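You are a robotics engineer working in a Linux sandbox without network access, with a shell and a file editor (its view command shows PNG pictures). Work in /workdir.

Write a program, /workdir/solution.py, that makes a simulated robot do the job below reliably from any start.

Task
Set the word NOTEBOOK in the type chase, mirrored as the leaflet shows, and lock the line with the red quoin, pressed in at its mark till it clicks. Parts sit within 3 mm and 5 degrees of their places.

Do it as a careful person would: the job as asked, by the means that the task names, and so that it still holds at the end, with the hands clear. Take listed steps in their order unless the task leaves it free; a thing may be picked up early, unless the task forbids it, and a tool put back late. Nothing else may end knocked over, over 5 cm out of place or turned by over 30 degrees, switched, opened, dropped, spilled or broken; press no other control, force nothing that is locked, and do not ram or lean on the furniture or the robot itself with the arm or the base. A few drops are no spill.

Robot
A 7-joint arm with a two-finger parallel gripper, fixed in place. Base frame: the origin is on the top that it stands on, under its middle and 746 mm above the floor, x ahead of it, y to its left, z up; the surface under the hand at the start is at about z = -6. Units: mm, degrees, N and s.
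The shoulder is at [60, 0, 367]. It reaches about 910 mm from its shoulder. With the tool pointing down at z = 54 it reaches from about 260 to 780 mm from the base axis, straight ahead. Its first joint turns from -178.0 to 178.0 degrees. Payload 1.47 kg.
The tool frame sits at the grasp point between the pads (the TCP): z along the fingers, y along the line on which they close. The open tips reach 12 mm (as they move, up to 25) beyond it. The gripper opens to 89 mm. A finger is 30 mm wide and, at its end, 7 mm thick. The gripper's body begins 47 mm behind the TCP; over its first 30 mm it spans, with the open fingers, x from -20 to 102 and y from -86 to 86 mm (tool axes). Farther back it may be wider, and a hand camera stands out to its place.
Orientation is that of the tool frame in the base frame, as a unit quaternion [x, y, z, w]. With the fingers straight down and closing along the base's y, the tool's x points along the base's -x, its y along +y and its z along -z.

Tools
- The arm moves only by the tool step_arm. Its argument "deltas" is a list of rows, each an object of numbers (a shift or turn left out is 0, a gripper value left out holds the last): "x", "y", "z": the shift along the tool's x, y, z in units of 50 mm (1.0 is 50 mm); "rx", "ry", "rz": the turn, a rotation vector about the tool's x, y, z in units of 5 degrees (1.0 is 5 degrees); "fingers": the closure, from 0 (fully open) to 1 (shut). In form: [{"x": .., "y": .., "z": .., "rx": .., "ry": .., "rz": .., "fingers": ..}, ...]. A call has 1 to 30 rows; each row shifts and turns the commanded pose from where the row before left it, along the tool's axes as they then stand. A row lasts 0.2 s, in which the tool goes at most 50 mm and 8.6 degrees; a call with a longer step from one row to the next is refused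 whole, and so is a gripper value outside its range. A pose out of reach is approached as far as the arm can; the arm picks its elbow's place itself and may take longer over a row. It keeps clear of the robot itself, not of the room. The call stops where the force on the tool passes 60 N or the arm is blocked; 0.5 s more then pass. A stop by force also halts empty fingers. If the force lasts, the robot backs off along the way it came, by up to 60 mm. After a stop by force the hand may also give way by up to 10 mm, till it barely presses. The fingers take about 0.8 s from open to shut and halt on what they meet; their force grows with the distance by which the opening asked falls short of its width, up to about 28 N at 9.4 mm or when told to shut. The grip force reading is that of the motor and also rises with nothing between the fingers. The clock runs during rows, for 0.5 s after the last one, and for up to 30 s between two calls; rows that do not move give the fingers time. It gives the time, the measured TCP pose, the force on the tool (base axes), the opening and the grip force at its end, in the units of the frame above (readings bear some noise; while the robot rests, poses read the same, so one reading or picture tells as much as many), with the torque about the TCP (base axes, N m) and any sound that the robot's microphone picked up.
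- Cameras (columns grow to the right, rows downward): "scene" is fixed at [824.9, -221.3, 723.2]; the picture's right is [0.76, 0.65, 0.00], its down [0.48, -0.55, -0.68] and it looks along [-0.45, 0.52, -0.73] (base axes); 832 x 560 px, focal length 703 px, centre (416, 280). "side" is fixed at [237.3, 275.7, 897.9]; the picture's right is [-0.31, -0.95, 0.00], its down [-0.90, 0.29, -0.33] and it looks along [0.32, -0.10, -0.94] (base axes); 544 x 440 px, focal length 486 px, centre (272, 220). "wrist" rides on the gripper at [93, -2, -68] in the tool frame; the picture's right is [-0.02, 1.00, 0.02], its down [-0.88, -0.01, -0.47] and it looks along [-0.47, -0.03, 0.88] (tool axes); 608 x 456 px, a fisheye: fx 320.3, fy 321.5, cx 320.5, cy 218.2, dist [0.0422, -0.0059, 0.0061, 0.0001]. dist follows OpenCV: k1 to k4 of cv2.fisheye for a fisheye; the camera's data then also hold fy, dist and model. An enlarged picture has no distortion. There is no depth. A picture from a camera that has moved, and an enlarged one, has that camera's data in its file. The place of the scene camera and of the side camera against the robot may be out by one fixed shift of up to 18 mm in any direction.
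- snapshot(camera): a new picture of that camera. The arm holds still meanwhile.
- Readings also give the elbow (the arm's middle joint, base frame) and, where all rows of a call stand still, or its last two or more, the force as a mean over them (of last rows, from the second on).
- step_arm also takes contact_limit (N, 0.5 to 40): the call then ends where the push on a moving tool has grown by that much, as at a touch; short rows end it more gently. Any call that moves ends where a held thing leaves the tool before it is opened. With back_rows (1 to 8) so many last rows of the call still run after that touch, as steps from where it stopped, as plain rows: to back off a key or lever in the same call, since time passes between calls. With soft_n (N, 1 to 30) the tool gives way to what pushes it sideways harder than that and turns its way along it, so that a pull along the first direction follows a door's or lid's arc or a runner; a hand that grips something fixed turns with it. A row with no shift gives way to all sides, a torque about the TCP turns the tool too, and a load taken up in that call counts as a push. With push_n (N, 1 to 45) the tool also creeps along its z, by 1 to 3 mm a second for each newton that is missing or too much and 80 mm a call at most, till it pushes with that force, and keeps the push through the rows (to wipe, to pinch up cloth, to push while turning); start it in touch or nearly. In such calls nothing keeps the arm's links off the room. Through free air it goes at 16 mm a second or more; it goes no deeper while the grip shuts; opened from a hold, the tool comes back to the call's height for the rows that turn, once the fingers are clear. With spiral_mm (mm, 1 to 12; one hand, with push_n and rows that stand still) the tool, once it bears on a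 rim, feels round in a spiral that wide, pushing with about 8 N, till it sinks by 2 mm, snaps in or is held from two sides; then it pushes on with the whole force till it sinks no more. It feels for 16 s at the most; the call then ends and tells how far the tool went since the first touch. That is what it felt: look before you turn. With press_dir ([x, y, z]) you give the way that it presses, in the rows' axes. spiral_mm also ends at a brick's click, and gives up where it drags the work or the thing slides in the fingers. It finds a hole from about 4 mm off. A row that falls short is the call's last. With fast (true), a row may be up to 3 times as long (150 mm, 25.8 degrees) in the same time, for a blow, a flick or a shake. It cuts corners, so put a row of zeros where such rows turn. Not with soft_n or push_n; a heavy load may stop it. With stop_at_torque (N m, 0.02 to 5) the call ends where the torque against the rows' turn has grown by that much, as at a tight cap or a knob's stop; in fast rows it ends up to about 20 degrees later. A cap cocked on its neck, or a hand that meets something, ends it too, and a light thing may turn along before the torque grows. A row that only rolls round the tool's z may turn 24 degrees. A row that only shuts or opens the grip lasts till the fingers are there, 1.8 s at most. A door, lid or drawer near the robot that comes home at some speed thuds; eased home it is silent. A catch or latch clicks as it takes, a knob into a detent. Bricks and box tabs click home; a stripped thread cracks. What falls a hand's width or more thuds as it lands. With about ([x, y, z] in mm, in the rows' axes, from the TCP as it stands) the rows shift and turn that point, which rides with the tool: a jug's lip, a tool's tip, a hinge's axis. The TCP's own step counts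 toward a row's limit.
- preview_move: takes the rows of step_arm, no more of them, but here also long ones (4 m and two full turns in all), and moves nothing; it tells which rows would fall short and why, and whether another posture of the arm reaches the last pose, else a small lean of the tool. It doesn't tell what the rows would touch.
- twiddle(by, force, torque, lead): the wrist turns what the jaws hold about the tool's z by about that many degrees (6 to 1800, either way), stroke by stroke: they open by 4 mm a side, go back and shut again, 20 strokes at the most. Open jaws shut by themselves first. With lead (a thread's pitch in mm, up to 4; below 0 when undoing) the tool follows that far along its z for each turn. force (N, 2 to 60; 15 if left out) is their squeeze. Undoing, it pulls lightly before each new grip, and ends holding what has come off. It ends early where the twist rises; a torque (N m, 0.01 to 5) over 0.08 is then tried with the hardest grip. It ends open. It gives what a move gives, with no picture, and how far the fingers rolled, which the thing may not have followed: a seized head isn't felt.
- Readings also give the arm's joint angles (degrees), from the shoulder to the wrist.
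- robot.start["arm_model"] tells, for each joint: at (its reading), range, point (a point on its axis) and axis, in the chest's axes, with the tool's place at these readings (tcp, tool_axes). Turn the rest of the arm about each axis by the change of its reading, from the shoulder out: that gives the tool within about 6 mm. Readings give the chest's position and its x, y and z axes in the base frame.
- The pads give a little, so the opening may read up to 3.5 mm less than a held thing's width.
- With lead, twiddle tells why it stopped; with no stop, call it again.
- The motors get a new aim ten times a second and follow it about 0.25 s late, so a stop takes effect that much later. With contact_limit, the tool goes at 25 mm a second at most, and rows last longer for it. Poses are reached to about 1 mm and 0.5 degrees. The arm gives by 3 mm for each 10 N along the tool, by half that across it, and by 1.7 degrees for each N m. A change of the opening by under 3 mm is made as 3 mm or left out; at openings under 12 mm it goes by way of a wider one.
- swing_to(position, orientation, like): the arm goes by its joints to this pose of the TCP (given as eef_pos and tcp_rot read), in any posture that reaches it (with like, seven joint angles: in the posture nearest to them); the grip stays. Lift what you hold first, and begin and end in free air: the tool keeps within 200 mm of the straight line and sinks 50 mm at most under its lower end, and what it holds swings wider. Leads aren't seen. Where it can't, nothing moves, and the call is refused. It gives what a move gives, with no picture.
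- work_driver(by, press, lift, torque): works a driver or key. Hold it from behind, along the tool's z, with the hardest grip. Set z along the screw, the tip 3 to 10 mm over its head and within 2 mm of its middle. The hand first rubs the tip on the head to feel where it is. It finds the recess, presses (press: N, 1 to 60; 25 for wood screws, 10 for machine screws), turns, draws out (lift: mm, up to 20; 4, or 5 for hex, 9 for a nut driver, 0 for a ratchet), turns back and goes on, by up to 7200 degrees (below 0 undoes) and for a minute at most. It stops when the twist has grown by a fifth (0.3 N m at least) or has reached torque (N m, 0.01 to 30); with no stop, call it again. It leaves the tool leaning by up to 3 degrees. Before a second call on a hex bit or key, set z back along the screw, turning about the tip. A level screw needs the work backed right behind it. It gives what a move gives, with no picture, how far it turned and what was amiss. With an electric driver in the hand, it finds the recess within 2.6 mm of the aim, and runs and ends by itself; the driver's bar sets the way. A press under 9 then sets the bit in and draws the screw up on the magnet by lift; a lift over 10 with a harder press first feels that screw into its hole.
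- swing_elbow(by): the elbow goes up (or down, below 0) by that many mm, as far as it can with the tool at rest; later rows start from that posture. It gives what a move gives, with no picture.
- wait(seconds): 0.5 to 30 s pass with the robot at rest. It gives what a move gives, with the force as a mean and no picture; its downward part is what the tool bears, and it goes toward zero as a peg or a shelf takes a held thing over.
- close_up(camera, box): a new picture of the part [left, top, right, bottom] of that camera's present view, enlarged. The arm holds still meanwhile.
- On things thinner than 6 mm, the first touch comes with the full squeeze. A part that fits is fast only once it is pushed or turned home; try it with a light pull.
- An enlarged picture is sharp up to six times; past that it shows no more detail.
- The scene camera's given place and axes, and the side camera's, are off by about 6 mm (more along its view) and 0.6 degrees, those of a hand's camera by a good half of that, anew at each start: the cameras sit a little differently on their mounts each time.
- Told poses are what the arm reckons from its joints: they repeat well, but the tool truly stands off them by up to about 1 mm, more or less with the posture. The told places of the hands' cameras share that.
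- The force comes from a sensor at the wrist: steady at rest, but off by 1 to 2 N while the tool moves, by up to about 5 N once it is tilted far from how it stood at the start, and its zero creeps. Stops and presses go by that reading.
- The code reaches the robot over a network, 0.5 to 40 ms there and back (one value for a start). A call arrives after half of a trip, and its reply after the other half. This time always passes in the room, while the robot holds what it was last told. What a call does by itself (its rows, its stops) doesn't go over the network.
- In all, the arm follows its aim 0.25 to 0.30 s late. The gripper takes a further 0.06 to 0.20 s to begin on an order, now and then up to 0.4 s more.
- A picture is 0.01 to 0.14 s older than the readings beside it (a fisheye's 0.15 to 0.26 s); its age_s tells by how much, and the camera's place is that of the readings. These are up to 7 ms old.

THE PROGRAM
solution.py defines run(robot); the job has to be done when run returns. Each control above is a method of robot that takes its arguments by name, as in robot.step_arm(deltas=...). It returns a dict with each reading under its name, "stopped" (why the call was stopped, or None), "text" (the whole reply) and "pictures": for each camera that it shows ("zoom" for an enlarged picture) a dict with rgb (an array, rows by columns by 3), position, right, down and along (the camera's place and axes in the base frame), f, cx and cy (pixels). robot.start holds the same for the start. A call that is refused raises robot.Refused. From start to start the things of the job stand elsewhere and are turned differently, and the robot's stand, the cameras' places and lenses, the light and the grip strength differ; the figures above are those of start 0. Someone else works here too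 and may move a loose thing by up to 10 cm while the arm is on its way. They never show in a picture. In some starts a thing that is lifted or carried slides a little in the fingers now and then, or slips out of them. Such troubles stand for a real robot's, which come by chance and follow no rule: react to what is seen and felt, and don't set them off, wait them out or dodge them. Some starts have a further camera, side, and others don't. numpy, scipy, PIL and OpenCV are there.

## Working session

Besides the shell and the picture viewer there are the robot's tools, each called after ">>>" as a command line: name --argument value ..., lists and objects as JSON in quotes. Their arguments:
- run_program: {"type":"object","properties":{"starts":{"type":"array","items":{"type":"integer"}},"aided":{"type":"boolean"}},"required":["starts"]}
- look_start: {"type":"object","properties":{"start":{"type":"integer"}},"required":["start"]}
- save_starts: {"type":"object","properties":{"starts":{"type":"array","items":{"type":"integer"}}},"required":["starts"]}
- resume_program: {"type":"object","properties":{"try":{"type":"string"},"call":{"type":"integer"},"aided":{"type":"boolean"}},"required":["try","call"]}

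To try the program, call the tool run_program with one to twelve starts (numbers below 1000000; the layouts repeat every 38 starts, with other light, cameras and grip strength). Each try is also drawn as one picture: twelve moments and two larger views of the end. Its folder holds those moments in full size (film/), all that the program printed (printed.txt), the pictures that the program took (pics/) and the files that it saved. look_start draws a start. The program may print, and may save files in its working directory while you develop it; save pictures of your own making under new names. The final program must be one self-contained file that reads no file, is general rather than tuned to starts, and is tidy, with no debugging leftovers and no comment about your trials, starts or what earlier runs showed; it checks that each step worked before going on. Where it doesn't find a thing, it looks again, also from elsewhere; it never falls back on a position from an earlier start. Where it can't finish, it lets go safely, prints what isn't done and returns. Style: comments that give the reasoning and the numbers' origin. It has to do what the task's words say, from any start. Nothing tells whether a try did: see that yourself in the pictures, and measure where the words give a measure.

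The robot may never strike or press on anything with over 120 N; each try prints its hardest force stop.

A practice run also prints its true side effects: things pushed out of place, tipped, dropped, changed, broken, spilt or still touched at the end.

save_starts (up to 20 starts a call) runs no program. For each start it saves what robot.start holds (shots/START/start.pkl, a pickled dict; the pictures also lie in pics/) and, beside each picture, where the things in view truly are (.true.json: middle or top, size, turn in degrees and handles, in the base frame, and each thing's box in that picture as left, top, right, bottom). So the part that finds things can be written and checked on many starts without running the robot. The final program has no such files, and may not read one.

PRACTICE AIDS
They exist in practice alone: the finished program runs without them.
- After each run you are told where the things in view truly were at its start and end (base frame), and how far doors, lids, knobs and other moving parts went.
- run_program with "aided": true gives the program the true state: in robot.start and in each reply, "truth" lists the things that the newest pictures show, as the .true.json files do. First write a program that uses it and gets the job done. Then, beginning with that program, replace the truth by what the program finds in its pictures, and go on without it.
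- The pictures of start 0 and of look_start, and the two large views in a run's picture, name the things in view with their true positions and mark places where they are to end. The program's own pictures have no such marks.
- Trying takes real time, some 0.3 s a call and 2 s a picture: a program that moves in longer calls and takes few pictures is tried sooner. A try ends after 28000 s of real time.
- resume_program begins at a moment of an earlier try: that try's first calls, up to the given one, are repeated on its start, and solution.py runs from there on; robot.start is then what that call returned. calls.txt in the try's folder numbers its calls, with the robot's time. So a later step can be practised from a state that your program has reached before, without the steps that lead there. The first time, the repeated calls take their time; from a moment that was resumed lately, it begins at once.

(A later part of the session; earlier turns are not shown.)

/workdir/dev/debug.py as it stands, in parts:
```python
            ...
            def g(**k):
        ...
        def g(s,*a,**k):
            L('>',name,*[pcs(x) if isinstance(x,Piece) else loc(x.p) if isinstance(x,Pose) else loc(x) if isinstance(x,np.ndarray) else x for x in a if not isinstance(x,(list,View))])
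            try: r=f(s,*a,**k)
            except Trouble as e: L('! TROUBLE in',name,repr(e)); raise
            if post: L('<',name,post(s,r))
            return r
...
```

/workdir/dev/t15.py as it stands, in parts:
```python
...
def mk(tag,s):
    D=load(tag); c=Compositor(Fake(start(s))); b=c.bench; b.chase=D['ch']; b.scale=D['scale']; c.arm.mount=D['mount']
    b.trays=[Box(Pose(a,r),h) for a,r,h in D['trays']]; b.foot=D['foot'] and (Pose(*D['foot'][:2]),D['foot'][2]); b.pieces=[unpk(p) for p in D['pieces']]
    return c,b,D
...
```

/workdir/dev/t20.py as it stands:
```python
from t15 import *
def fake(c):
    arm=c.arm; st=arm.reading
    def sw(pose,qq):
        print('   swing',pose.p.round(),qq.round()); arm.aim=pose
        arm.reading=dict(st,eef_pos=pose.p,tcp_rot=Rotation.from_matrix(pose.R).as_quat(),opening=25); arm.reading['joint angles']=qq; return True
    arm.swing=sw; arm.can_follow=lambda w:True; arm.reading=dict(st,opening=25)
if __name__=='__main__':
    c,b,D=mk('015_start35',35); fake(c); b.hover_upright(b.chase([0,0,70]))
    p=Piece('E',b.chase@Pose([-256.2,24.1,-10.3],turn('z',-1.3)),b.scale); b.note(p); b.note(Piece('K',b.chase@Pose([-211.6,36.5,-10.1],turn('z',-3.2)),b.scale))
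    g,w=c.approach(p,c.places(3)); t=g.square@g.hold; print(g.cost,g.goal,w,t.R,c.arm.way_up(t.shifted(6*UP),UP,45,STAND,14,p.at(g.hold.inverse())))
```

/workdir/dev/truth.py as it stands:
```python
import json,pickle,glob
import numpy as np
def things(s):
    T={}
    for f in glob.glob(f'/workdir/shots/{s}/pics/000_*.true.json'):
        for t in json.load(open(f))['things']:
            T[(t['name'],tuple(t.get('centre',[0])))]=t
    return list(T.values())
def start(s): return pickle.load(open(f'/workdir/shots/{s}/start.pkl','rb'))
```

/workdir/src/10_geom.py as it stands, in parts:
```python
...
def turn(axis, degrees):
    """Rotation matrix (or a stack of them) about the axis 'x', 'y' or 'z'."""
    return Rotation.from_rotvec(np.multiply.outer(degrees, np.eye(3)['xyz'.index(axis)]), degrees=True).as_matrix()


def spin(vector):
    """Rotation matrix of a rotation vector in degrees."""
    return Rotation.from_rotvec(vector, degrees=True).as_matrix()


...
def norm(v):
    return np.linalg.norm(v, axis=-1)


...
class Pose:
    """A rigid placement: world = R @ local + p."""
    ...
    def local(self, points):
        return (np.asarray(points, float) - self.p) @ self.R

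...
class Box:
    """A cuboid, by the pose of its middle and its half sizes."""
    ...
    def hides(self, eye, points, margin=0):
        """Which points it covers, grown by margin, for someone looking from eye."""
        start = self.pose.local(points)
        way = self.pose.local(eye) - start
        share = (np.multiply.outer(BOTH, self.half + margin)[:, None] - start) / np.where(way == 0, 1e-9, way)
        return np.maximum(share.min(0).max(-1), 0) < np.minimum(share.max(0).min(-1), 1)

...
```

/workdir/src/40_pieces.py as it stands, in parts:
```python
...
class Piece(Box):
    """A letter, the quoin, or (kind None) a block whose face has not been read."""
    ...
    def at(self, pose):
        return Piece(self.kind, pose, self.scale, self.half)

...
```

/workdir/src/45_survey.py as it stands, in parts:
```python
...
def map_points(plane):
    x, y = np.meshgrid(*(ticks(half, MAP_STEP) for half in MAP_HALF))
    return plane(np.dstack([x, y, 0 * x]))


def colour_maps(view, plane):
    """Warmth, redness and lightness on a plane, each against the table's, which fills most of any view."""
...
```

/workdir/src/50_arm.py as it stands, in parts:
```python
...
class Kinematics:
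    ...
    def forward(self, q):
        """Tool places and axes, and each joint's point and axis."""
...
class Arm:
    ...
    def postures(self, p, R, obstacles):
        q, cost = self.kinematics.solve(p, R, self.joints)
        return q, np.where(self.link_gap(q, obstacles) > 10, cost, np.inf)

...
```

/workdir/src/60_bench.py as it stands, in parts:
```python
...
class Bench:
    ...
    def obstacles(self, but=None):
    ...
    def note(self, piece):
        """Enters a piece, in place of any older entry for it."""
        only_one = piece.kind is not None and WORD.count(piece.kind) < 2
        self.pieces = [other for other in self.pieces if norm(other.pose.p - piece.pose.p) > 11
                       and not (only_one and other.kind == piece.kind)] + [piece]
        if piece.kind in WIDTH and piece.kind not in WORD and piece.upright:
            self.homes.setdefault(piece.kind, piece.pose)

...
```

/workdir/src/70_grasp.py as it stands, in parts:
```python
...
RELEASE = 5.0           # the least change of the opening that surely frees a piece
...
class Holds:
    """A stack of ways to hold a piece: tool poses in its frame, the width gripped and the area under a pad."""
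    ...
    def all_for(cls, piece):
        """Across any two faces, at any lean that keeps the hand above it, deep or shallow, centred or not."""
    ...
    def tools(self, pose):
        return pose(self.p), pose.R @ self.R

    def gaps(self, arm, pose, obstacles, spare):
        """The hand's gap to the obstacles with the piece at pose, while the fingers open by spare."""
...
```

```bash
cd /workdir/dev && cat > t24.py <<'E'
from lib import *
import collections
SS=sorted(int(os.path.basename(d)) for d in glob.glob('/workdir/shots/*'))
print(len(SS),collections.Counter(t['name'] for s in SS for t in things(s)))
LS=[]
for s in SS:
    T=things(s); L=[t for t in T if t['name']=='leaflet']
    if not L: print(s,'no leaflet'); continue
    L=L[0]; F=Pose(L['centre'],turn('z',L['yaw'])); LS.append(tuple(L['size']))
    for t in T:
        if ('letter' in t['name'] and t['name'][7] in 'notebk') or 'quoin' in t['name']:
            l=F.local(t['centre'])+[0,L['size'][1]/2,0]; r=norm(np.array(t['centre'][:2]))
            if (l[1]>-25 and abs(l[0])<L['size'][0]/2+80) or r>770 or r<215: print(s,s%38,t['name'][7:10],'r',round(r),t['centre'],'beside',round(abs(l[0])-L['size'][0]/2),'side',np.sign(l[0]),'behind',round(l[1]),'tilt',t['tilt'])
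print(collections.Counter(LS))
E
python t24.py
```

```text
90 Counter({'letter o type': 270, 'letter n type': 90, 'letter t type': 90, 'letter e type': 90, 'letter b type': 90, 'letter k type': 90, 'locking quoin': 90, 'letter l type': 81, 'letter d type': 76, 'letter a type': 62, 'letter p type': 57, 'leaflet': 55, 'stamping foil roll': 1})
1 1 t t r 825 [809.0, 161.0, 5.0] beside 207 side 1.0 behind -112 tilt 0
1 1 e t r 205 [182.0, 94.0, 15.0] beside 33 side -1.0 behind -157 tilt 0
1 1 k t r 204 [203.0, 24.0, 4.0] beside 15 side -1.0 behind -228 tilt 90
3 3 o t r 773 [725.0, 267.0, 3.0] beside 91 side 1.0 behind -72 tilt 90
4 no leaflet
5 no leaflet
6 no leaflet
7 7 o t r 786 [738.0, 270.0, 16.0] beside 69 side 1.0 behind -119 tilt 0
8 8 o t r 811 [728.0, 358.0, 11.0] beside 61 side 1.0 behind 29 tilt 0
9 no leaflet
10 10 n t r 753 [631.0, 410.0, 12.0] beside 34 side 1.0 behind 92 tilt 0
10 10 o t r 809 [783.0, 205.0, 10.0] beside 210 side 1.0 behind -93 tilt 90
11 no leaflet
12 no leaflet
13 13 o t r 666 [607.0, 274.0, 6.0] beside 65 side 1.0 behind 36 tilt 0
13 13 e t r 207 [200.0, -52.0, 6.0] beside -100 side -1.0 behind -324 tilt 0
13 13 k t r 189 [188.0, 17.0, 4.0] beside -82 side -1.0 behind -257 tilt 90
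14 no leaflet
15 no leaflet
16 no leaflet
17 no leaflet
18 18 o t r 803 [743.0, 305.0, 16.0] beside 132 side 1.0 behind -110 tilt 0
20 20 o t r 648 [595.0, -257.0, 2.0] beside 72 side 1.0 behind -21 tilt 90
20 20 e t r 210 [164.0, -131.0, 3.0] beside -104 side -1.0 behind -283 tilt 0
20 20 k t r 200 [175.0, -96.0, 1.0] beside -83 side -1.0 behind -253 tilt 90
21 21 o t r 774 [750.0, 191.0, 2.0] beside 140 side 1.0 behind -124 tilt 0
21 21 k t r 203 [185.0, 83.0, 12.0] beside -2 side -1.0 behind -202 tilt 0
22 22 t t r 803 [747.0, 295.0, 4.0] beside 120 side 1.0 behind -61 tilt 0
22 22 o t r 784 [699.0, 354.0, 4.0] beside 64 side 1.0 behind -9 tilt 0
22 22 k t r 203 [181.0, 92.0, 4.0] beside -32 side -1.0 behind -341 tilt 0
23 no leaflet
24 24 t t r 775 [648.0, -425.0, 10.0] beside 123 side 1.0 behind -290 tilt 0
24 24 o t r 788 [756.0, -222.0, 10.0] beside 83 side 1.0 behind -64 tilt 0
25 no leaflet
26 no leaflet
27 no leaflet
29 no leaflet
30 no leaflet
31 31 b t r 451 [335.0, 302.0, 6.0] beside 72 side -1.0 behind 5 tilt 0
31 31 o t r 824 [784.0, 255.0, 5.0] beside -41 side 1.0 behind -57 tilt 90
32 no leaflet
33 no leaflet
34 34 o t r 811 [707.0, 397.0, 12.0] beside 91 side 1.0 behind -96 tilt 0
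34 34 k t r 781 [733.0, 269.0, 12.0] beside 117 side 1.0 behind -224 tilt 0
35 no leaflet
37 no leaflet
39 1 t t r 825 [809.0, 161.0, 5.0] beside 207 side 1.0 behind -112 tilt 0
39 1 e t r 205 [182.0, 94.0, 15.0] beside 33 side -1.0 behind -157 tilt 0
39 1 k t r 207 [205.0, 28.0, 4.0] beside 13 side -1.0 behind -224 tilt 90
40 no leaflet
41 3 o t r 772 [725.0, 266.0, 3.0] beside 91 side 1.0 behind -73 tilt 90
42 4 o t r 779 [634.0, 452.0, 3.0] beside 9 side 1.0 behind -45 tilt 0
42 4 t t r 788 [723.0, 313.0, 2.0] beside 85 side 1.0 behind -191 tilt 90
42 4 b t r 456 [146.0, 432.0, 3.0] beside 67 side -1.0 behind -22 tilt 0
42 4 o t r 820 [714.0, 404.0, 2.0] beside 84 side 1.0 behind -100 tilt 90
44 6 t t r 791 [783.0, 114.0, 13.0] beside 76 side 1.0 behind -193 tilt 0
44 6 o t r 885 [837.0, 287.0, 3.0] beside 121 side 1.0 behind -18 tilt 0
51 13 o t r 666 [607.0, 274.0, 6.0] beside 65 side 1.0 behind 36 tilt 0
51 13 e t r 207 [200.0, -52.0, 6.0] beside -100 side -1.0 behind -324 tilt 0
51 13 k t r 188 [187.0, 18.0, 4.0] beside -81 side -1.0 behind -256 tilt 90
77 no leaflet
122 8 o t r 811 [728.0, 358.0, 11.0] beside 61 side 1.0 behind 29 tilt 0
124 10 n t r 753 [631.0, 410.0, 12.0] beside 34 side 1.0 behind 92 tilt 0
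124 10 o t r 802 [778.0, 194.0, 10.0] beside 206 side 1.0 behind -104 tilt 90
1001 13 o t r 666 [607.0, 274.0, 6.0] beside 65 side 1.0 behind 36 tilt 0
1001 13 e t r 207 [200.0, -52.0, 6.0] beside -100 side -1.0 behind -324 tilt 0
1001 13 k t r 187 [187.0, 8.0, 4.0] beside -82 side -1.0 behind -266 tilt 90
1002 14 o t r 832 [501.0, -664.0, 5.0] beside 72 side 1.0 behind -47 tilt 0
2000 24 t t r 775 [648.0, -425.0, 10.0] beside 123 side 1.0 behind -290 tilt 0
2000 24 o t r 788 [756.0, -222.0, 10.0] beside 83 side 1.0 behind -64 tilt 0
2002 26 t t r 828 [803.0, 202.0, 3.0] beside 182 side 1.0 behind -178 tilt 90
2002 26 o t r 780 [662.0, 412.0, 7.0] beside 48 side 1.0 behind 37 tilt 0
2003 no leaflet
2004 no leaflet
2006 30 o t r 781 [753.0, 206.0, 5.0] beside 216 side 1.0 behind -143 tilt 0
2007 31 b t r 450 [335.0, 301.0, 6.0] beside 72 side -1.0 behind 4 tilt 0
2007 31 o t r 818 [779.0, 251.0, 5.0] beside -46 side 1.0 behind -61 tilt 90
2008 no leaflet
2009 33 t t r 833 [770.0, 319.0, 2.0] beside 227 side 1.0 behind -72 tilt 0
2009 33 o t r 774 [645.0, 427.0, 2.0] beside 101 side 1.0 behind 34 tilt 0
2010 34 o t r 811 [707.0, 397.0, 12.0] beside 91 side 1.0 behind -96 tilt 0
2010 34 k t r 781 [733.0, 269.0, 12.0] beside 117 side 1.0 behind -224 tilt 0
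2011 no leaflet
2013 37 e t r 210 [194.0, 81.0, 16.0] beside 54 side -1.0 behind -187 tilt 0
2014 no leaflet
2015 no leaflet
2017 no leaflet
2018 4 o t r 779 [634.0, 452.0, 3.0] beside 9 side 1.0 behind -45 tilt 0
2018 4 t t r 795 [717.0, 344.0, -1.0] beside 82 side 1.0 behind -160 tilt 90
2018 4 b t r 456 [146.0, 432.0, 3.0] beside 67 side -1.0 behind -22 tilt 0
2018 4 o t r 824 [716.0, 407.0, 2.0] beside 86 side 1.0 behind -97 tilt 90
2019 5 o t r 800 [739.0, 306.0, 5.0] beside 97 side 1.0 behind -72 tilt 90
2020 6 t t r 791 [783.0, 114.0, 13.0] beside 75 side 1.0 behind -193 tilt 0
2020 6 o t r 885 [838.0, 286.0, 3.0] beside 121 side 1.0 behind -19 tilt 0
2021 7 o t r 786 [738.0, 270.0, 16.0] beside 69 side 1.0 behind -119 tilt 0
2022 8 o t r 811 [728.0, 358.0, 11.0] beside 61 side 1.0 behind 29 tilt 0
2023 9 t t r 774 [625.0, -457.0, 1.0] beside 178 side 1.0 behind -229 tilt 90
2024 10 n t r 753 [631.0, 410.0, 12.0] beside 34 side 1.0 behind 92 tilt 0
2024 10 o t r 806 [782.0, 195.0, 10.0] beside 210 side 1.0 behind -103 tilt 90
2025 no leaflet
2027 no leaflet
2028 14 o t r 832 [501.0, -664.0, 5.0] beside 72 side 1.0 behind -47 tilt 0
2029 no leaflet
2030 no leaflet
2031 17 b t r 462 [395.0, 240.0, 4.0] beside 36 side -1.0 behind -5 tilt 0
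2031 17 o t r 804 [782.0, -187.0, 4.0] beside 117 side 1.0 behind -44 tilt 0
2032 18 o t r 801 [741.0, 305.0, 16.0] beside 130 side 1.0 behind -110 tilt 0
2034 20 e t r 210 [164.0, -131.0, 3.0] beside -104 side -1.0 behind -283 tilt 0
2034 20 k t r 195 [173.0, -90.0, 1.0] beside -77 side -1.0 behind -251 tilt 90
2035 no leaflet
2036 no leaflet
2037 23 t t r 782 [706.0, 337.0, 20.0] beside 42 side 1.0 behind -163 tilt 0
2037 23 o t r 829 [691.0, 458.0, 10.0] beside 38 side 1.0 behind -42 tilt 0
Counter({(412.0, 189.0, 260.0): 5, (396.0, 182.0, 250.0): 3, (425.0, 195.0, 268.0): 3, (415.0, 190.0, 262.0): 3, (399.0, 183.0, 252.0): 3, (403.0, 185.0, 255.0): 3, (400.0, 183.0, 253.0): 3, (389.0, 178.0, 246.0): 2, (394.0, 181.0, 249.0): 2, (452.0, 207.0, 285.0): 2, (397.0, 182.0, 251.0): 2, (432.0, 198.0, 273.0): 2, (410.0, 188.0, 259.0): 2, (416.0, 191.0, 263.0): 2, (388.0, 178.0, 245.0): 2, (413.0, 189.0, 261.0): 2, (443.0, 203.0, 280.0): 2, (411.0, 188.0, 260.0): 2, (445.0, 204.0, 281.0): 1, (401.0, 184.0, 253.0): 1, (400.0, 183.0, 252.0): 1, (408.0, 187.0, 258.0): 1, (417.0, 191.0, 264.0): 1, (423.0, 194.0, 267.0): 1, (396.0, 181.0, 250.0): 1, (398.0, 183.0, 252.0): 1, (422.0, 194.0, 267.0): 1, (409.0, 188.0, 259.0): 1})
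```

```bash
cd /workdir/dev && cat > t23.py <<'E'
from t20 import *
for s in (10,124,2024): print([t['yaw'] for t in things(s) if t['name'][7]=='n'])
c,b,D=mk('016_start124',124); fake(c)
p=Piece('N',b.chase@Pose([163.3,212,-23.3],turn('z',104.6)),b.scale); b.note(p)
arm=c.arm
q=np.array([[0,60,0,a,0,60,0] for a in range(0,50,5)],float); P=arm.kinematics.forward(q)[2]; print(norm(P[:,4]-P[:,1]),arm.kinematics.low,arm.kinematics.high, P[0].round())
for shrink in (0,8):
  b.foot=(b.foot[0],204.75-shrink); obst=b.obstacles(but=p)
  for yaw in (0,15,-15,30,-30):
   for tilt in (0,12,22):
    best=[]
    for ax in ((0,1,0),(0,-1,0),(1,0,0),(-1,0,0))[:4 if tilt else 1]:
      pose=Pose(p.pose.p,turn('z',yaw)@p.pose.R@spin(tilt*np.array(ax)))
      holds=Holds.all_for(p.at(pose)); g=holds.gaps(arm,pose,obst,RELEASE+10); ok=g>0.9
      if not ok.any(): continue
      h=holds[ok]; g=g[ok]; o=np.argsort(-np.minimum(g,3)-h.area/100); h=h[o]; g=g[o]; P,R=h.tools(pose)
      u=np.unique(R.round(3).reshape(-1,9),axis=0,return_index=True)[1]
      q,cost=arm.postures(P[u],R[u],obst)
      for i in np.flatnonzero(np.isfinite(cost)): best.append((round(g[u[i]],1),round(h.area[u[i]]),ax,(b.chase.R.T@R[u[i]])[:,2].round(2).tolist(),round(q[i,3])))
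    print(shrink,yaw,tilt,len(best),max(best,key=lambda b:min(b[0],3)+b[1]/100) if best else '')
E
time python t23.py
```

```text
Traceback (most recent call last):
  File "/workdir/dev/t23.py", line 2, in <module>
    for s in (10,124,2024): print([t['yaw'] for t in things(s) if t['name'][7]=='n'])
                                                                  ~~~~~~~~~^^^
IndexError: string index out of range

real	0m0.335s
user	0m0.499s
sys	0m0.032s
```

```bash
cd /workdir/dev && sed -i "s/t\['name'\]\[7\]=='n'/' n ' in t['name']/" t23.py && time python t23.py | sed 's/np.float64//g'
```

```text
[101.0]
[101.0]
[101.0]
[636.08 641.06 644.82 647.37 648.69 648.79 647.66 645.31 641.73 636.95] [-175. -116. -175.   -3. -175.  -95. -175.] [175. 118. 175. 181. 175. 178. 175.] [[ 60.   0. 367.]
 [ 60.   0. 367.]
 [314.   0. 513.]
 [340.   0. 468.]
 [598.   0. 706.]
 [598.   0. 706.]
 [720.   0. 724.]]
0 0 0 0 
0 0 12 0 
0 0 22 3 ((3.0), 131, (0, -1, 0), [-0.26, 0.31, -0.91], 32)
0 15 0 0 
0 15 12 0 
0 15 22 0 
0 -15 0 0 
0 -15 12 0 
0 -15 22 6 ((3.1), 136, (0, -1, 0), [-0.26, 0.36, -0.9], 45)
0 30 0 0 
0 30 12 0 
0 30 22 0 
0 -30 0 0 
0 -30 12 0 
0 -30 22 5 ((3.0), 97, (0, -1, 0), [-0.24, 0.43, -0.87], 52)
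8 0 0 0 
8 0 12 1 ((2.9), 77, (0, -1, 0), [-0.14, 0.18, -0.97], 32)
8 0 22 7 ((3.4), 174, (0, -1, 0), [-0.18, 0.34, -0.92], 53)
8 15 0 3 ((1.7), 59, (0, 1, 0), [-0.38, 0.67, -0.64], 32)
8 15 12 5 ((2.8), 50, (0, -1, 0), [-0.39, 0.69, -0.62], 32)
8 15 22 7 ((3.3), 113, (0, -1, 0), [-0.19, 0.33, -0.93], 41)
8 -15 0 0 
8 -15 12 0 
8 -15 22 7 ((3.1), 164, (0, -1, 0), [-0.17, 0.37, -0.91], 59)
8 30 0 0 
8 30 12 6 ((2.8), 54, (-1, 0, 0), [-0.28, 0.53, -0.8], 49)
8 30 22 1 ((1.3), 56, (0, -1, 0), [-0.21, 0.21, -0.96], 32)
8 -30 0 0 
8 -30 12 1 ((3.0), 112, (0, -1, 0), [-0.2, 0.26, -0.94], 37)
8 -30 22 5 ((2.9), 127, (0, -1, 0), [-0.24, 0.43, -0.87], 54)
real	1m39.201s
user	1m53.549s
sys	0m19.239s
```

```bash
cd /workdir/dev && grep -n "inspect\|TROUBLE\|> pick\|> survey" ../runs/016_start125/log.txt | sed -n 1,75p | cut -c1-120; cat > t25.py <<'E'
from t20 import *
# colour statistics of true pieces in survey views
for tag in ('016_start124','016_start125','016_start116','016_start136','016_start145','016_start148','016_start151','016_start35','015_start1','015_start14','015_start15','015_start26','015_start28'):
    c,b,D=mk(tag,10); ns=sorted(D['pics']); out={}
    for n in ns[6:14]:
        v=pic(D,n); w,r,l=np.nan_to_num(colour_maps(v,b.ground)); P=map_points(b.ground); ch=w>0.2
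        for t in D['pics'][n]['truth'] or []:
            if 'letter' in t['name'] or 'quoin' in t['name']:
                m=Box(Pose(t['centre']),[8,8,8]).hides(v.pose.p,P[ch])
                if m.sum()>40: out.setdefault('q' if 'quoin' in t['name'] else 'l',[]).append((np.median(w[ch][m]),np.median(r[ch][m]),np.median(r[ch][m]/w[ch][m]),np.percentile(l[ch][m],30)))
        m=b.chase.local(P[ch])[:,1]<-370
        if m.sum()>30: out.setdefault('f',[]).append((np.percentile(l[ch][m],97),b.chase.local(P[ch])[m,1].max()))
    print(tag,*[f'{k} {np.min(x,0)} {np.max(x,0)}' for k,x in sorted(out.items())])
E
python t25.py
```

```text
29:> survey 0
54:> inspect [-53.5  80.1 -19.9] False
80:< inspect None at [-56.4  84.2 -25.3] yaw 92.2 tilt 90
81:> inspect [-210.8  120.   -19.9] False
98:< inspect B at [-211.9  121.1  -22.5] yaw -10.5 tilt 90
99:> inspect [-159.8   -2.1  -11.9] False
108:< inspect L at [-166.6   -1.4  -12.6] yaw -0.3 tilt 0
109:> inspect [284.  188.7 -19.9] False
117:< inspect O at [283.6 192.2 -23. ] yaw 130.6 tilt 0
118:> inspect [220.2 111.6 -19.2] False
126:< inspect O at [220.4 114.6 -22.1] yaw 71.9 tilt 0
127:> inspect [-212.9 -120.4  -19.9] False
135:< inspect K at [-217.3 -123.1  -22.5] yaw -89.6 tilt 0
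136:> inspect [172.5 130.  -19.9] False
144:< inspect N at [170.  132.  -22.2] yaw 134.0 tilt 0
145:> inspect [141.   23.5 -11.9] False
153:< inspect O at [149.5  27.7 -12.2] yaw 132.3 tilt 0
154:> inspect [-36.4  89.2 -19.9] False
180:< inspect None at [-42.6  89.5 -25.5] yaw 35.0 tilt 94
181:> inspect [-223.2   24.6  -11.9] False
189:< inspect E at [-229.8   24.2  -12.8] yaw 5.4 tilt 0
190:> inspect [242.2  29.4 -11.9] False
198:< inspect T at [248.8  32.4 -12.2] yaw -91.6 tilt 0
199:> inspect [-253.7   62.   -11.9] False
207:< inspect A at [-263.    62.7  -12.2] yaw 0.4 tilt 0
208:> inspect [-159.1   57.1  -11.9] False
216:< inspect D at [-165.8   61.1  -13. ] yaw -1.6 tilt 0
217:> inspect [206.9  -0.9 -11.9] False
225:< inspect P at [213.2  -2.8 -12.2] yaw -6.7 tilt 0
227:> pick N at [170.  132.  -22.2] yaw 134.0 tilt 0
254:> pick O at [149.5  27.7 -12.2] yaw 132.3 tilt 0
281:> pick T at [248.8  32.4 -12.2] yaw -91.6 tilt 0
308:> pick E at [-229.8   24.2  -12.8] yaw 5.4 tilt 0
335:> pick B at [-211.9  121.1  -22.5] yaw -10.5 tilt 90
372:> pick B at [ -29.7 -154.1  -22.4] yaw 32.1 tilt 1
400:> pick O at [220.4 114.6 -22.1] yaw 71.9 tilt 0
427:> pick O at [283.6 192.2 -23. ] yaw 130.6 tilt 0
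452:> pick O at [  60.8 -167.9  -21.9] yaw 151.7 tilt 0
479:> pick K at [-217.3 -123.1  -22.5] yaw -89.6 tilt 0
521:> pick None at [-42.6  89.5 -25.5] yaw 35.0 tilt 94
551:! TROUBLE in put_down Trouble('a block did not get down to the table')
567:! TROUBLE in put_down Trouble('a block did not get down to the table')
568:! TROUBLE in let_go Trouble('a block did not get down to the table')
589:! TROUBLE in put_down Trouble('a block did not get down to the table')
590:! TROUBLE in let_go Trouble('a block did not get down to the table')
606:! TROUBLE in put_down Trouble('a block did not get down to the table')
607:! TROUBLE in let_go Trouble('a block did not get down to the table')
623:! TROUBLE in put_down Trouble('a block did not get down to the table')
624:! TROUBLE in let_go Trouble('a block did not get down to the table')
640:! TROUBLE in put_down Trouble('a block did not get down to the table')
641:! TROUBLE in let_go Trouble('a block did not get down to the table')
662:! TROUBLE in put_down Trouble('a block did not get down to the table')
663:! TROUBLE in let_go Trouble('a block did not get down to the table')
679:! TROUBLE in put_down Trouble('a block did not get down to the table')
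680:! TROUBLE in let_go Trouble('a block did not get down to the table')
696:! TROUBLE in put_down Trouble('a block did not get down to the table')
697:! TROUBLE in let_go Trouble('a block did not get down to the table')
718:! TROUBLE in put_down Trouble('a block did not get down to the table')
719:! TROUBLE in let_go Trouble('a block did not get down to the table')
735:! TROUBLE in put_down Trouble('a block did not get down to the table')
736:! TROUBLE in let_go Trouble('a block did not get down to the table')
752:! TROUBLE in put_down Trouble('a block did not get down to the table')
753:! TROUBLE in let_go Trouble('a block did not get down to the table')
769:! TROUBLE in put_down Trouble('a block did not get down to the table')
770:! TROUBLE in let_go Trouble('a block did not get down to the table')
790:! TROUBLE in put_down Trouble('a block did not get down to the table')
791:! TROUBLE in let_go Trouble('a block did not get down to the table')
016_start124 f [  -0.96 -393.  ] [  -0.84 -391.5 ] l [ 0.31  0.16  0.32 -0.81] [0.68 0.35 0.63 0.46] q [ 0.55  0.52  0.88 -0.1 ] [0.72 0.64 0.95 0.04]
016_start125 l [ 0.21  0.09  0.32 -0.61] [0.51 0.27 0.75 0.46] q [ 0.54  0.45  0.79 -0.07] [0.66 0.52 0.83 0.05]
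016_start116 l [ 0.23  0.15  0.39 -1.01] [ 0.67  0.37  0.81 -0.03] q [ 0.36  0.48  1.27 -0.36] [0.49 0.62 1.35 0.04]
016_start136 l [ 0.26  0.11  0.28 -0.82] [ 0.49  0.27  0.61 -0.16] q [ 0.46  0.44  0.91 -0.34] [ 0.58  0.53  0.95 -0.17]
016_start145 l [ 0.28  0.1   0.19 -0.95] [0.74 0.32 0.54 0.11] q [ 0.49  0.46  0.92 -0.59] [ 0.58  0.53  0.93 -0.2 ]
016_start148 l [ 0.28  0.1   0.31 -0.99] [ 0.78  0.32  0.53 -0.11] q [ 0.4   0.46  1.12 -0.82] [ 0.5   0.58  1.16 -0.1 ]
016_start151 f [  -1.15 -391.5 ] [  -1.15 -391.5 ] l [ 0.25  0.17  0.35 -0.78] [0.57 0.34 0.78 0.02] q [ 0.52  0.59  1.08 -0.21] [ 0.63  0.68  1.13 -0.04]
016_start35 l [ 0.24  0.15  0.47 -0.93] [0.67 0.39 0.8  0.03] q [ 0.43  0.49  1.06 -0.41] [ 0.54  0.57  1.14 -0.13]
015_start1 l [ 0.28  0.13  0.22 -0.86] [ 0.72  0.33  0.59 -0.15] q [ 0.51  0.56  1.05 -0.26] [ 0.61  0.65  1.1  -0.11]
015_start14 l [ 0.24  0.08  0.16 -0.7 ] [0.82 0.24 0.5  0.43] q [ 0.46  0.43  0.87 -0.2 ] [ 0.59  0.51  0.92 -0.04]
015_start15 l [ 0.24  0.11  0.26 -0.95] [0.63 0.3  0.62 0.18] q [ 0.45  0.41  0.89 -0.38] [ 0.57  0.51  0.92 -0.15]
015_start26 l [ 0.28  0.16  0.33 -0.79] [0.83 0.31 0.6  0.41] q [ 0.43  0.48  1.02 -0.24] [0.61 0.64 1.1  0.01]
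015_start28 l [ 0.21  0.09  0.24 -0.88] [0.51 0.26 0.65 0.57] q [ 0.38  0.42  0.98 -0.58] [ 0.52  0.51  1.09 -0.08]
```

```bash
cd /workdir/dev && cat ../runs/016_start148/printed.txt; grep -n "inspect\|TROUBLE\|> pick\|> survey\|= fit\|= plan" ../runs/016_start148/log.txt | sed -n '44,150p' | cut -c1-130
```

```text
Looking again: O slipped out of the fingers.
Looking again: a block is not where it should be.
Looking again: a block slipped out of the fingers.
Looking again: O slipped out of the fingers.
Looking again: O was not found.
Looking again: O was not found.
Looking again: quoin slipped out of the fingers.
Looking again: quoin was not found.
NOTEBOOK is set and the quoin has clicked home.
183:= fit 4 2 0.82 P at [216.8  -1.8 -12.9] yaw 4.2 tilt 2 TRUE p err [0.3 0.2 0.2] tilt 0
184:< inspect P at [216.5  -1.6 -13. ] yaw 3.6 tilt 0
185:> inspect [-199.9   36.9  -12. ] False
192:= fit 1 2 0.89 T at [-217.8   35.2  -12.1] yaw 95.1 tilt 1 TRUE t err [-0.4  0.6  1. ] tilt 0
193:< inspect T at [-217.7   35.   -12.1] yaw 95.4 tilt 0
195:> pick N at [135.  146.4 -22.2] yaw 111.0 tilt 0
196:= plan 60 cost 0.71 direct piece in tool [ 4.   0.  27.6] area [122.4] open 32.3 lean 0 skew 0 cpu 1.9
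222:> pick O at [124.8  -5.7 -16.9] yaw -122.8 tilt 32
223:= plan 39 cost 2.59 table piece in tool [ 0.  -0.  29.9] area [88.3] open 29.7 lean 19 skew 0 cpu 1.7
247:> pick O at [ -45.9 -157.6  -22.3] yaw -152.6 tilt 0
248:= plan 126 cost 0.74 direct piece in tool [ 8.   0.  27.6] area [109.6] open 32.3 lean 0 skew 0 cpu 2.1
274:> pick T at [-217.7   35.   -12.1] yaw 95.4 tilt 0
275:= plan 103 cost 0.88 direct piece in tool [10.  -0.  27.6] area [84.5] open 32.3 lean 0 skew 0 cpu 2.2
301:> pick E at [-263.7   -2.   -12. ] yaw 0.6 tilt 0
302:= plan 88 cost 0.99 direct piece in tool [10.  -0.  26.9] area [85.3] open 32.3 lean 0 skew 0 cpu 1.8
328:> pick B at [-115.4  161.1  -22.6] yaw -142.1 tilt 0
329:= plan 70 cost 0.99 direct piece in tool [-10.    0.   27.6] area [86.2] open 32.3 lean 0 skew 0 cpu 1.8
355:> pick O at [241.8  93.4 -12.1] yaw -47.9 tilt 0
356:= plan 16 cost 2.15 table piece in tool [-4.   0.  26.1] area [182.] open 29.7 lean 15 skew 0 cpu 2.3
380:> pick O at [ -36.6 -170.1  -22.1] yaw -92.5 tilt 0
381:= plan 121 cost 0.77 direct piece in tool [ 9.  -0.  27.6] area [102.5] open 32.3 lean 0 skew 0 cpu 2.0
391:! TROUBLE in pick Trouble('O slipped out of the fingers')
402:> survey 1
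427:> inspect [-109.6 -206.9  -20. ] False
434:= fit 4 2 0.35 L at [-117.  -191.9  -22.1] yaw -61.9 tilt 3 TRUE o err [-6.5 12.3  2. ] tilt 90
438:= fit 4 3 0.35 L at [-121.9 -211.1  -25. ] yaw 29.8 tilt 2 TRUE o err [-11.4  -7.   -0.9] tilt 90
439:= fit 0 3 0.0 None 
443:= fit 1 4 0.94 O at [-110.7 -204.5  -22.9] yaw 113.0 tilt 90 TRUE o err [0.7 0.  0.3] tilt 90
444:< inspect O at [-110.7 -204.5  -22.9] yaw 113.0 tilt 90
446:> pick O at [-110.7 -204.5  -22.9] yaw 113.0 tilt 90
447:= plan 88 cost 2.38 table piece in tool [ 3.  -0.  26.2] area [172.1] open 29.7 lean 35 skew 0 cpu 1.4
472:> pick O at [ 120.8 -152.3  -22. ] yaw 177.4 tilt 0
473:= plan 117 cost 0.86 direct piece in tool [ 8.   0.  27.6] area [109.6] open 32.3 lean 0 skew 0 cpu 2.0
500:> pick None at [144.9 122.9 -23.5] yaw -81.1 tilt 90
501:= plan 48 cost 2.62 table piece in tool [-4.  -0.  26.1] area [132.7] open 32.3 lean 40 skew 0 cpu 1.4
541:> inspect [ -53.3 -176.5  -21.5] False
548:= fit 0 2 0.0 None 
552:= fit 0 3 0.0 None 
553:= fit 0 3 0.0 None 
557:= fit 0 4 0.0 None 
561:= fit 0 5 0.0 None 
562:= fit 1 5 0.67 None at [ -52.5 -176.9  -21. ] yaw 28.7 tilt 180 TRUE o err [-0.2 -0.3  0.2] tilt 180
563:< inspect None
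564:! TROUBLE in put_down Trouble('a block is not where it should be')
576:> survey 2
601:> inspect [ -52.8 -176.7  -20. ] False
608:= fit 0 2 0.0 None 
612:= fit 0 3 0.0 None 
613:= fit 0 3 0.0 None 
617:= fit 0 4 0.0 None 
621:= fit 0 5 0.0 None 
622:= fit 1 5 0.77 None at [ -52.2 -176.8  -20.7] yaw 29.1 tilt 180 TRUE o err [ 0.  -0.2  0.5] tilt 180
623:< inspect None at [ -52.2 -176.8  -20.7] yaw 29.1 tilt 180
625:> pick None at [ -52.2 -176.8  -20.7] yaw 29.1 tilt 180
626:= plan 93 cost 5.3 table piece in tool [ 1.  -0.  24.6] area [208.] open 29.7 lean 35 skew 0 cpu 1.6
638:! TROUBLE in put_down Trouble('a block slipped out of the fingers')
650:> survey 3
675:> inspect [-175.4 -198.8  -20. ] False
682:= fit 0 2 0.0 None 
686:= fit 0 3 0.0 None 
687:= fit 5 3 0.78 O at [-174.6 -196.9  -24.1] yaw -72.5 tilt 91 TRUE o err [ 0.7 -0.3  0. ] tilt 90
688:< inspect O at [-174.6 -196.6  -24.3] yaw -31.2 tilt 90
690:> pick O at [-174.6 -196.6  -24.3] yaw -31.2 tilt 90
691:= plan 83 cost 2.98 table piece in tool [-5.   0.  26.2] area [139.1] open 32.3 lean 35 skew 0 cpu 1.3
736:> pick O at [ -30.9 -156.3  -22.1] yaw 57.4 tilt 0
737:= plan 114 cost 0.93 direct piece in tool [10.  -0.  27.6] area [95.3] open 32.3 lean 0 skew 0 cpu 2.4
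750:! TROUBLE in insert Trouble('O slipped out of the fingers')
762:> survey 4
799:> survey 5
824:> inspect [-31.2 -56.5 -20. ] False
831:= fit 0 2 0.0 None 
835:= fit 0 3 0.0 None 
836:= fit 0 3 0.0 None 
840:= fit 0 4 0.0 None 
844:= fit 0 5 0.0 None 
845:= fit 1 5 0.65 None at [-30.7 -58.2 -23.1] yaw 1.4 tilt 179 TRUE o err [ 0.4 -0.8 -1. ] tilt 90
846:< inspect None
859:> survey 6
884:> inspect [-31.3 -56.9 -20. ] False
896:= fit 4 2 0.47 L at [-19.5 -52.4 -25.5] yaw 177.1 tilt 3 TRUE o err [11.7  5.1 -1.4] tilt 90
900:= fit 4 3 0.33 L at [-19.5 -52.7 -24.6] yaw 178.7 tilt 1 TRUE o err [11.7  4.7 -0.5] tilt 90
901:= fit 0 3 0.0 None 
907:= fit 0 4 0.0 None 
908:= fit 0 4 0.0 None 
909:= fit 1 4 0.88 None at [-30.6 -58.7 -22.5] yaw 0.6 tilt 91 TRUE o err [ 0.6 -0.3  0.7] tilt 90
910:< inspect None at [-30.6 -58.7 -22.5] yaw 0.6 tilt 90
912:> pick None at [-30.6 -58.7 -22.5] yaw 0.6 tilt 90
913:= plan 66 cost 2.68 table piece in tool [ 8.   0.  25.4] area [163.2] open 29.8 lean 35 skew 0 cpu 2.0
943:> inspect [ 120.6 -151.5  -22.1] False
950:= fit 5 2 0.93 O at [ 120.9 -151.4  -22.4] yaw 178.8 tilt 1 TRUE o err [ 0.9 -0.4  0.8] tilt 0
951:< inspect O at [ 120.9 -151.4  -22.4] yaw 178.8 tilt 0
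952:> pick O at [ 120.9 -151.4  -22.4] yaw 178.8 tilt 0
953:= plan 104 cost 0.92 direct piece in tool [11.   0.  27.6] area [88.2] open 32.3 lean 0 skew 0 cpu 2.3
979:> pick K at [262.1 -36.1 -12.5] yaw 148.0 tilt 0
980:= plan 52 cost 0.94 direct piece in tool [10.  -0.  27.7] area [94.1] open 32.3 lean 5 skew 0 cpu 2.0
1018:> pick quoin at [ 91.   80.  -25.7] yaw 94.9 tilt 90
1019:= plan 58 cost 3.12 table piece in tool [-1.   0.  26.9] area [167.] open 31.9 lean 20 skew 0 cpu 2.5
1032:! TROUBLE in put_down Trouble('quoin slipped out of the fingers')
1046:> survey 7
1086:> survey 8
1111:> inspect [ -7.4 -77.7 -20. ] True
1121:= fit 2 2 1.0 quoin at [ -5.5 -71.8 -25. ] yaw 112.2 tilt 90 TRUE quoin err [ 0.2 -0.2  0.1] tilt 90
1122:< inspect quoin at [ -5.5 -71.8 -25. ] yaw 120.1 tilt 90
1124:> pick quoin at [ -5.5 -71.8 -25. ] yaw 120.1 tilt 90
1125:= plan 77 cost 1.67 direct piece in tool [-6.   0.  32.1] area [96.4] open 31.9 lean 60 skew 0 cpu 2.3
1157:> pick quoin at [ -58.5 -179.6  -14.8] yaw -152.7 tilt 0
1158:= plan 173 cost 0.4 direct piece in tool [12.   0.  22.4] area [212.6] open 31.9 lean 5 skew 0 cpu 5.2
```

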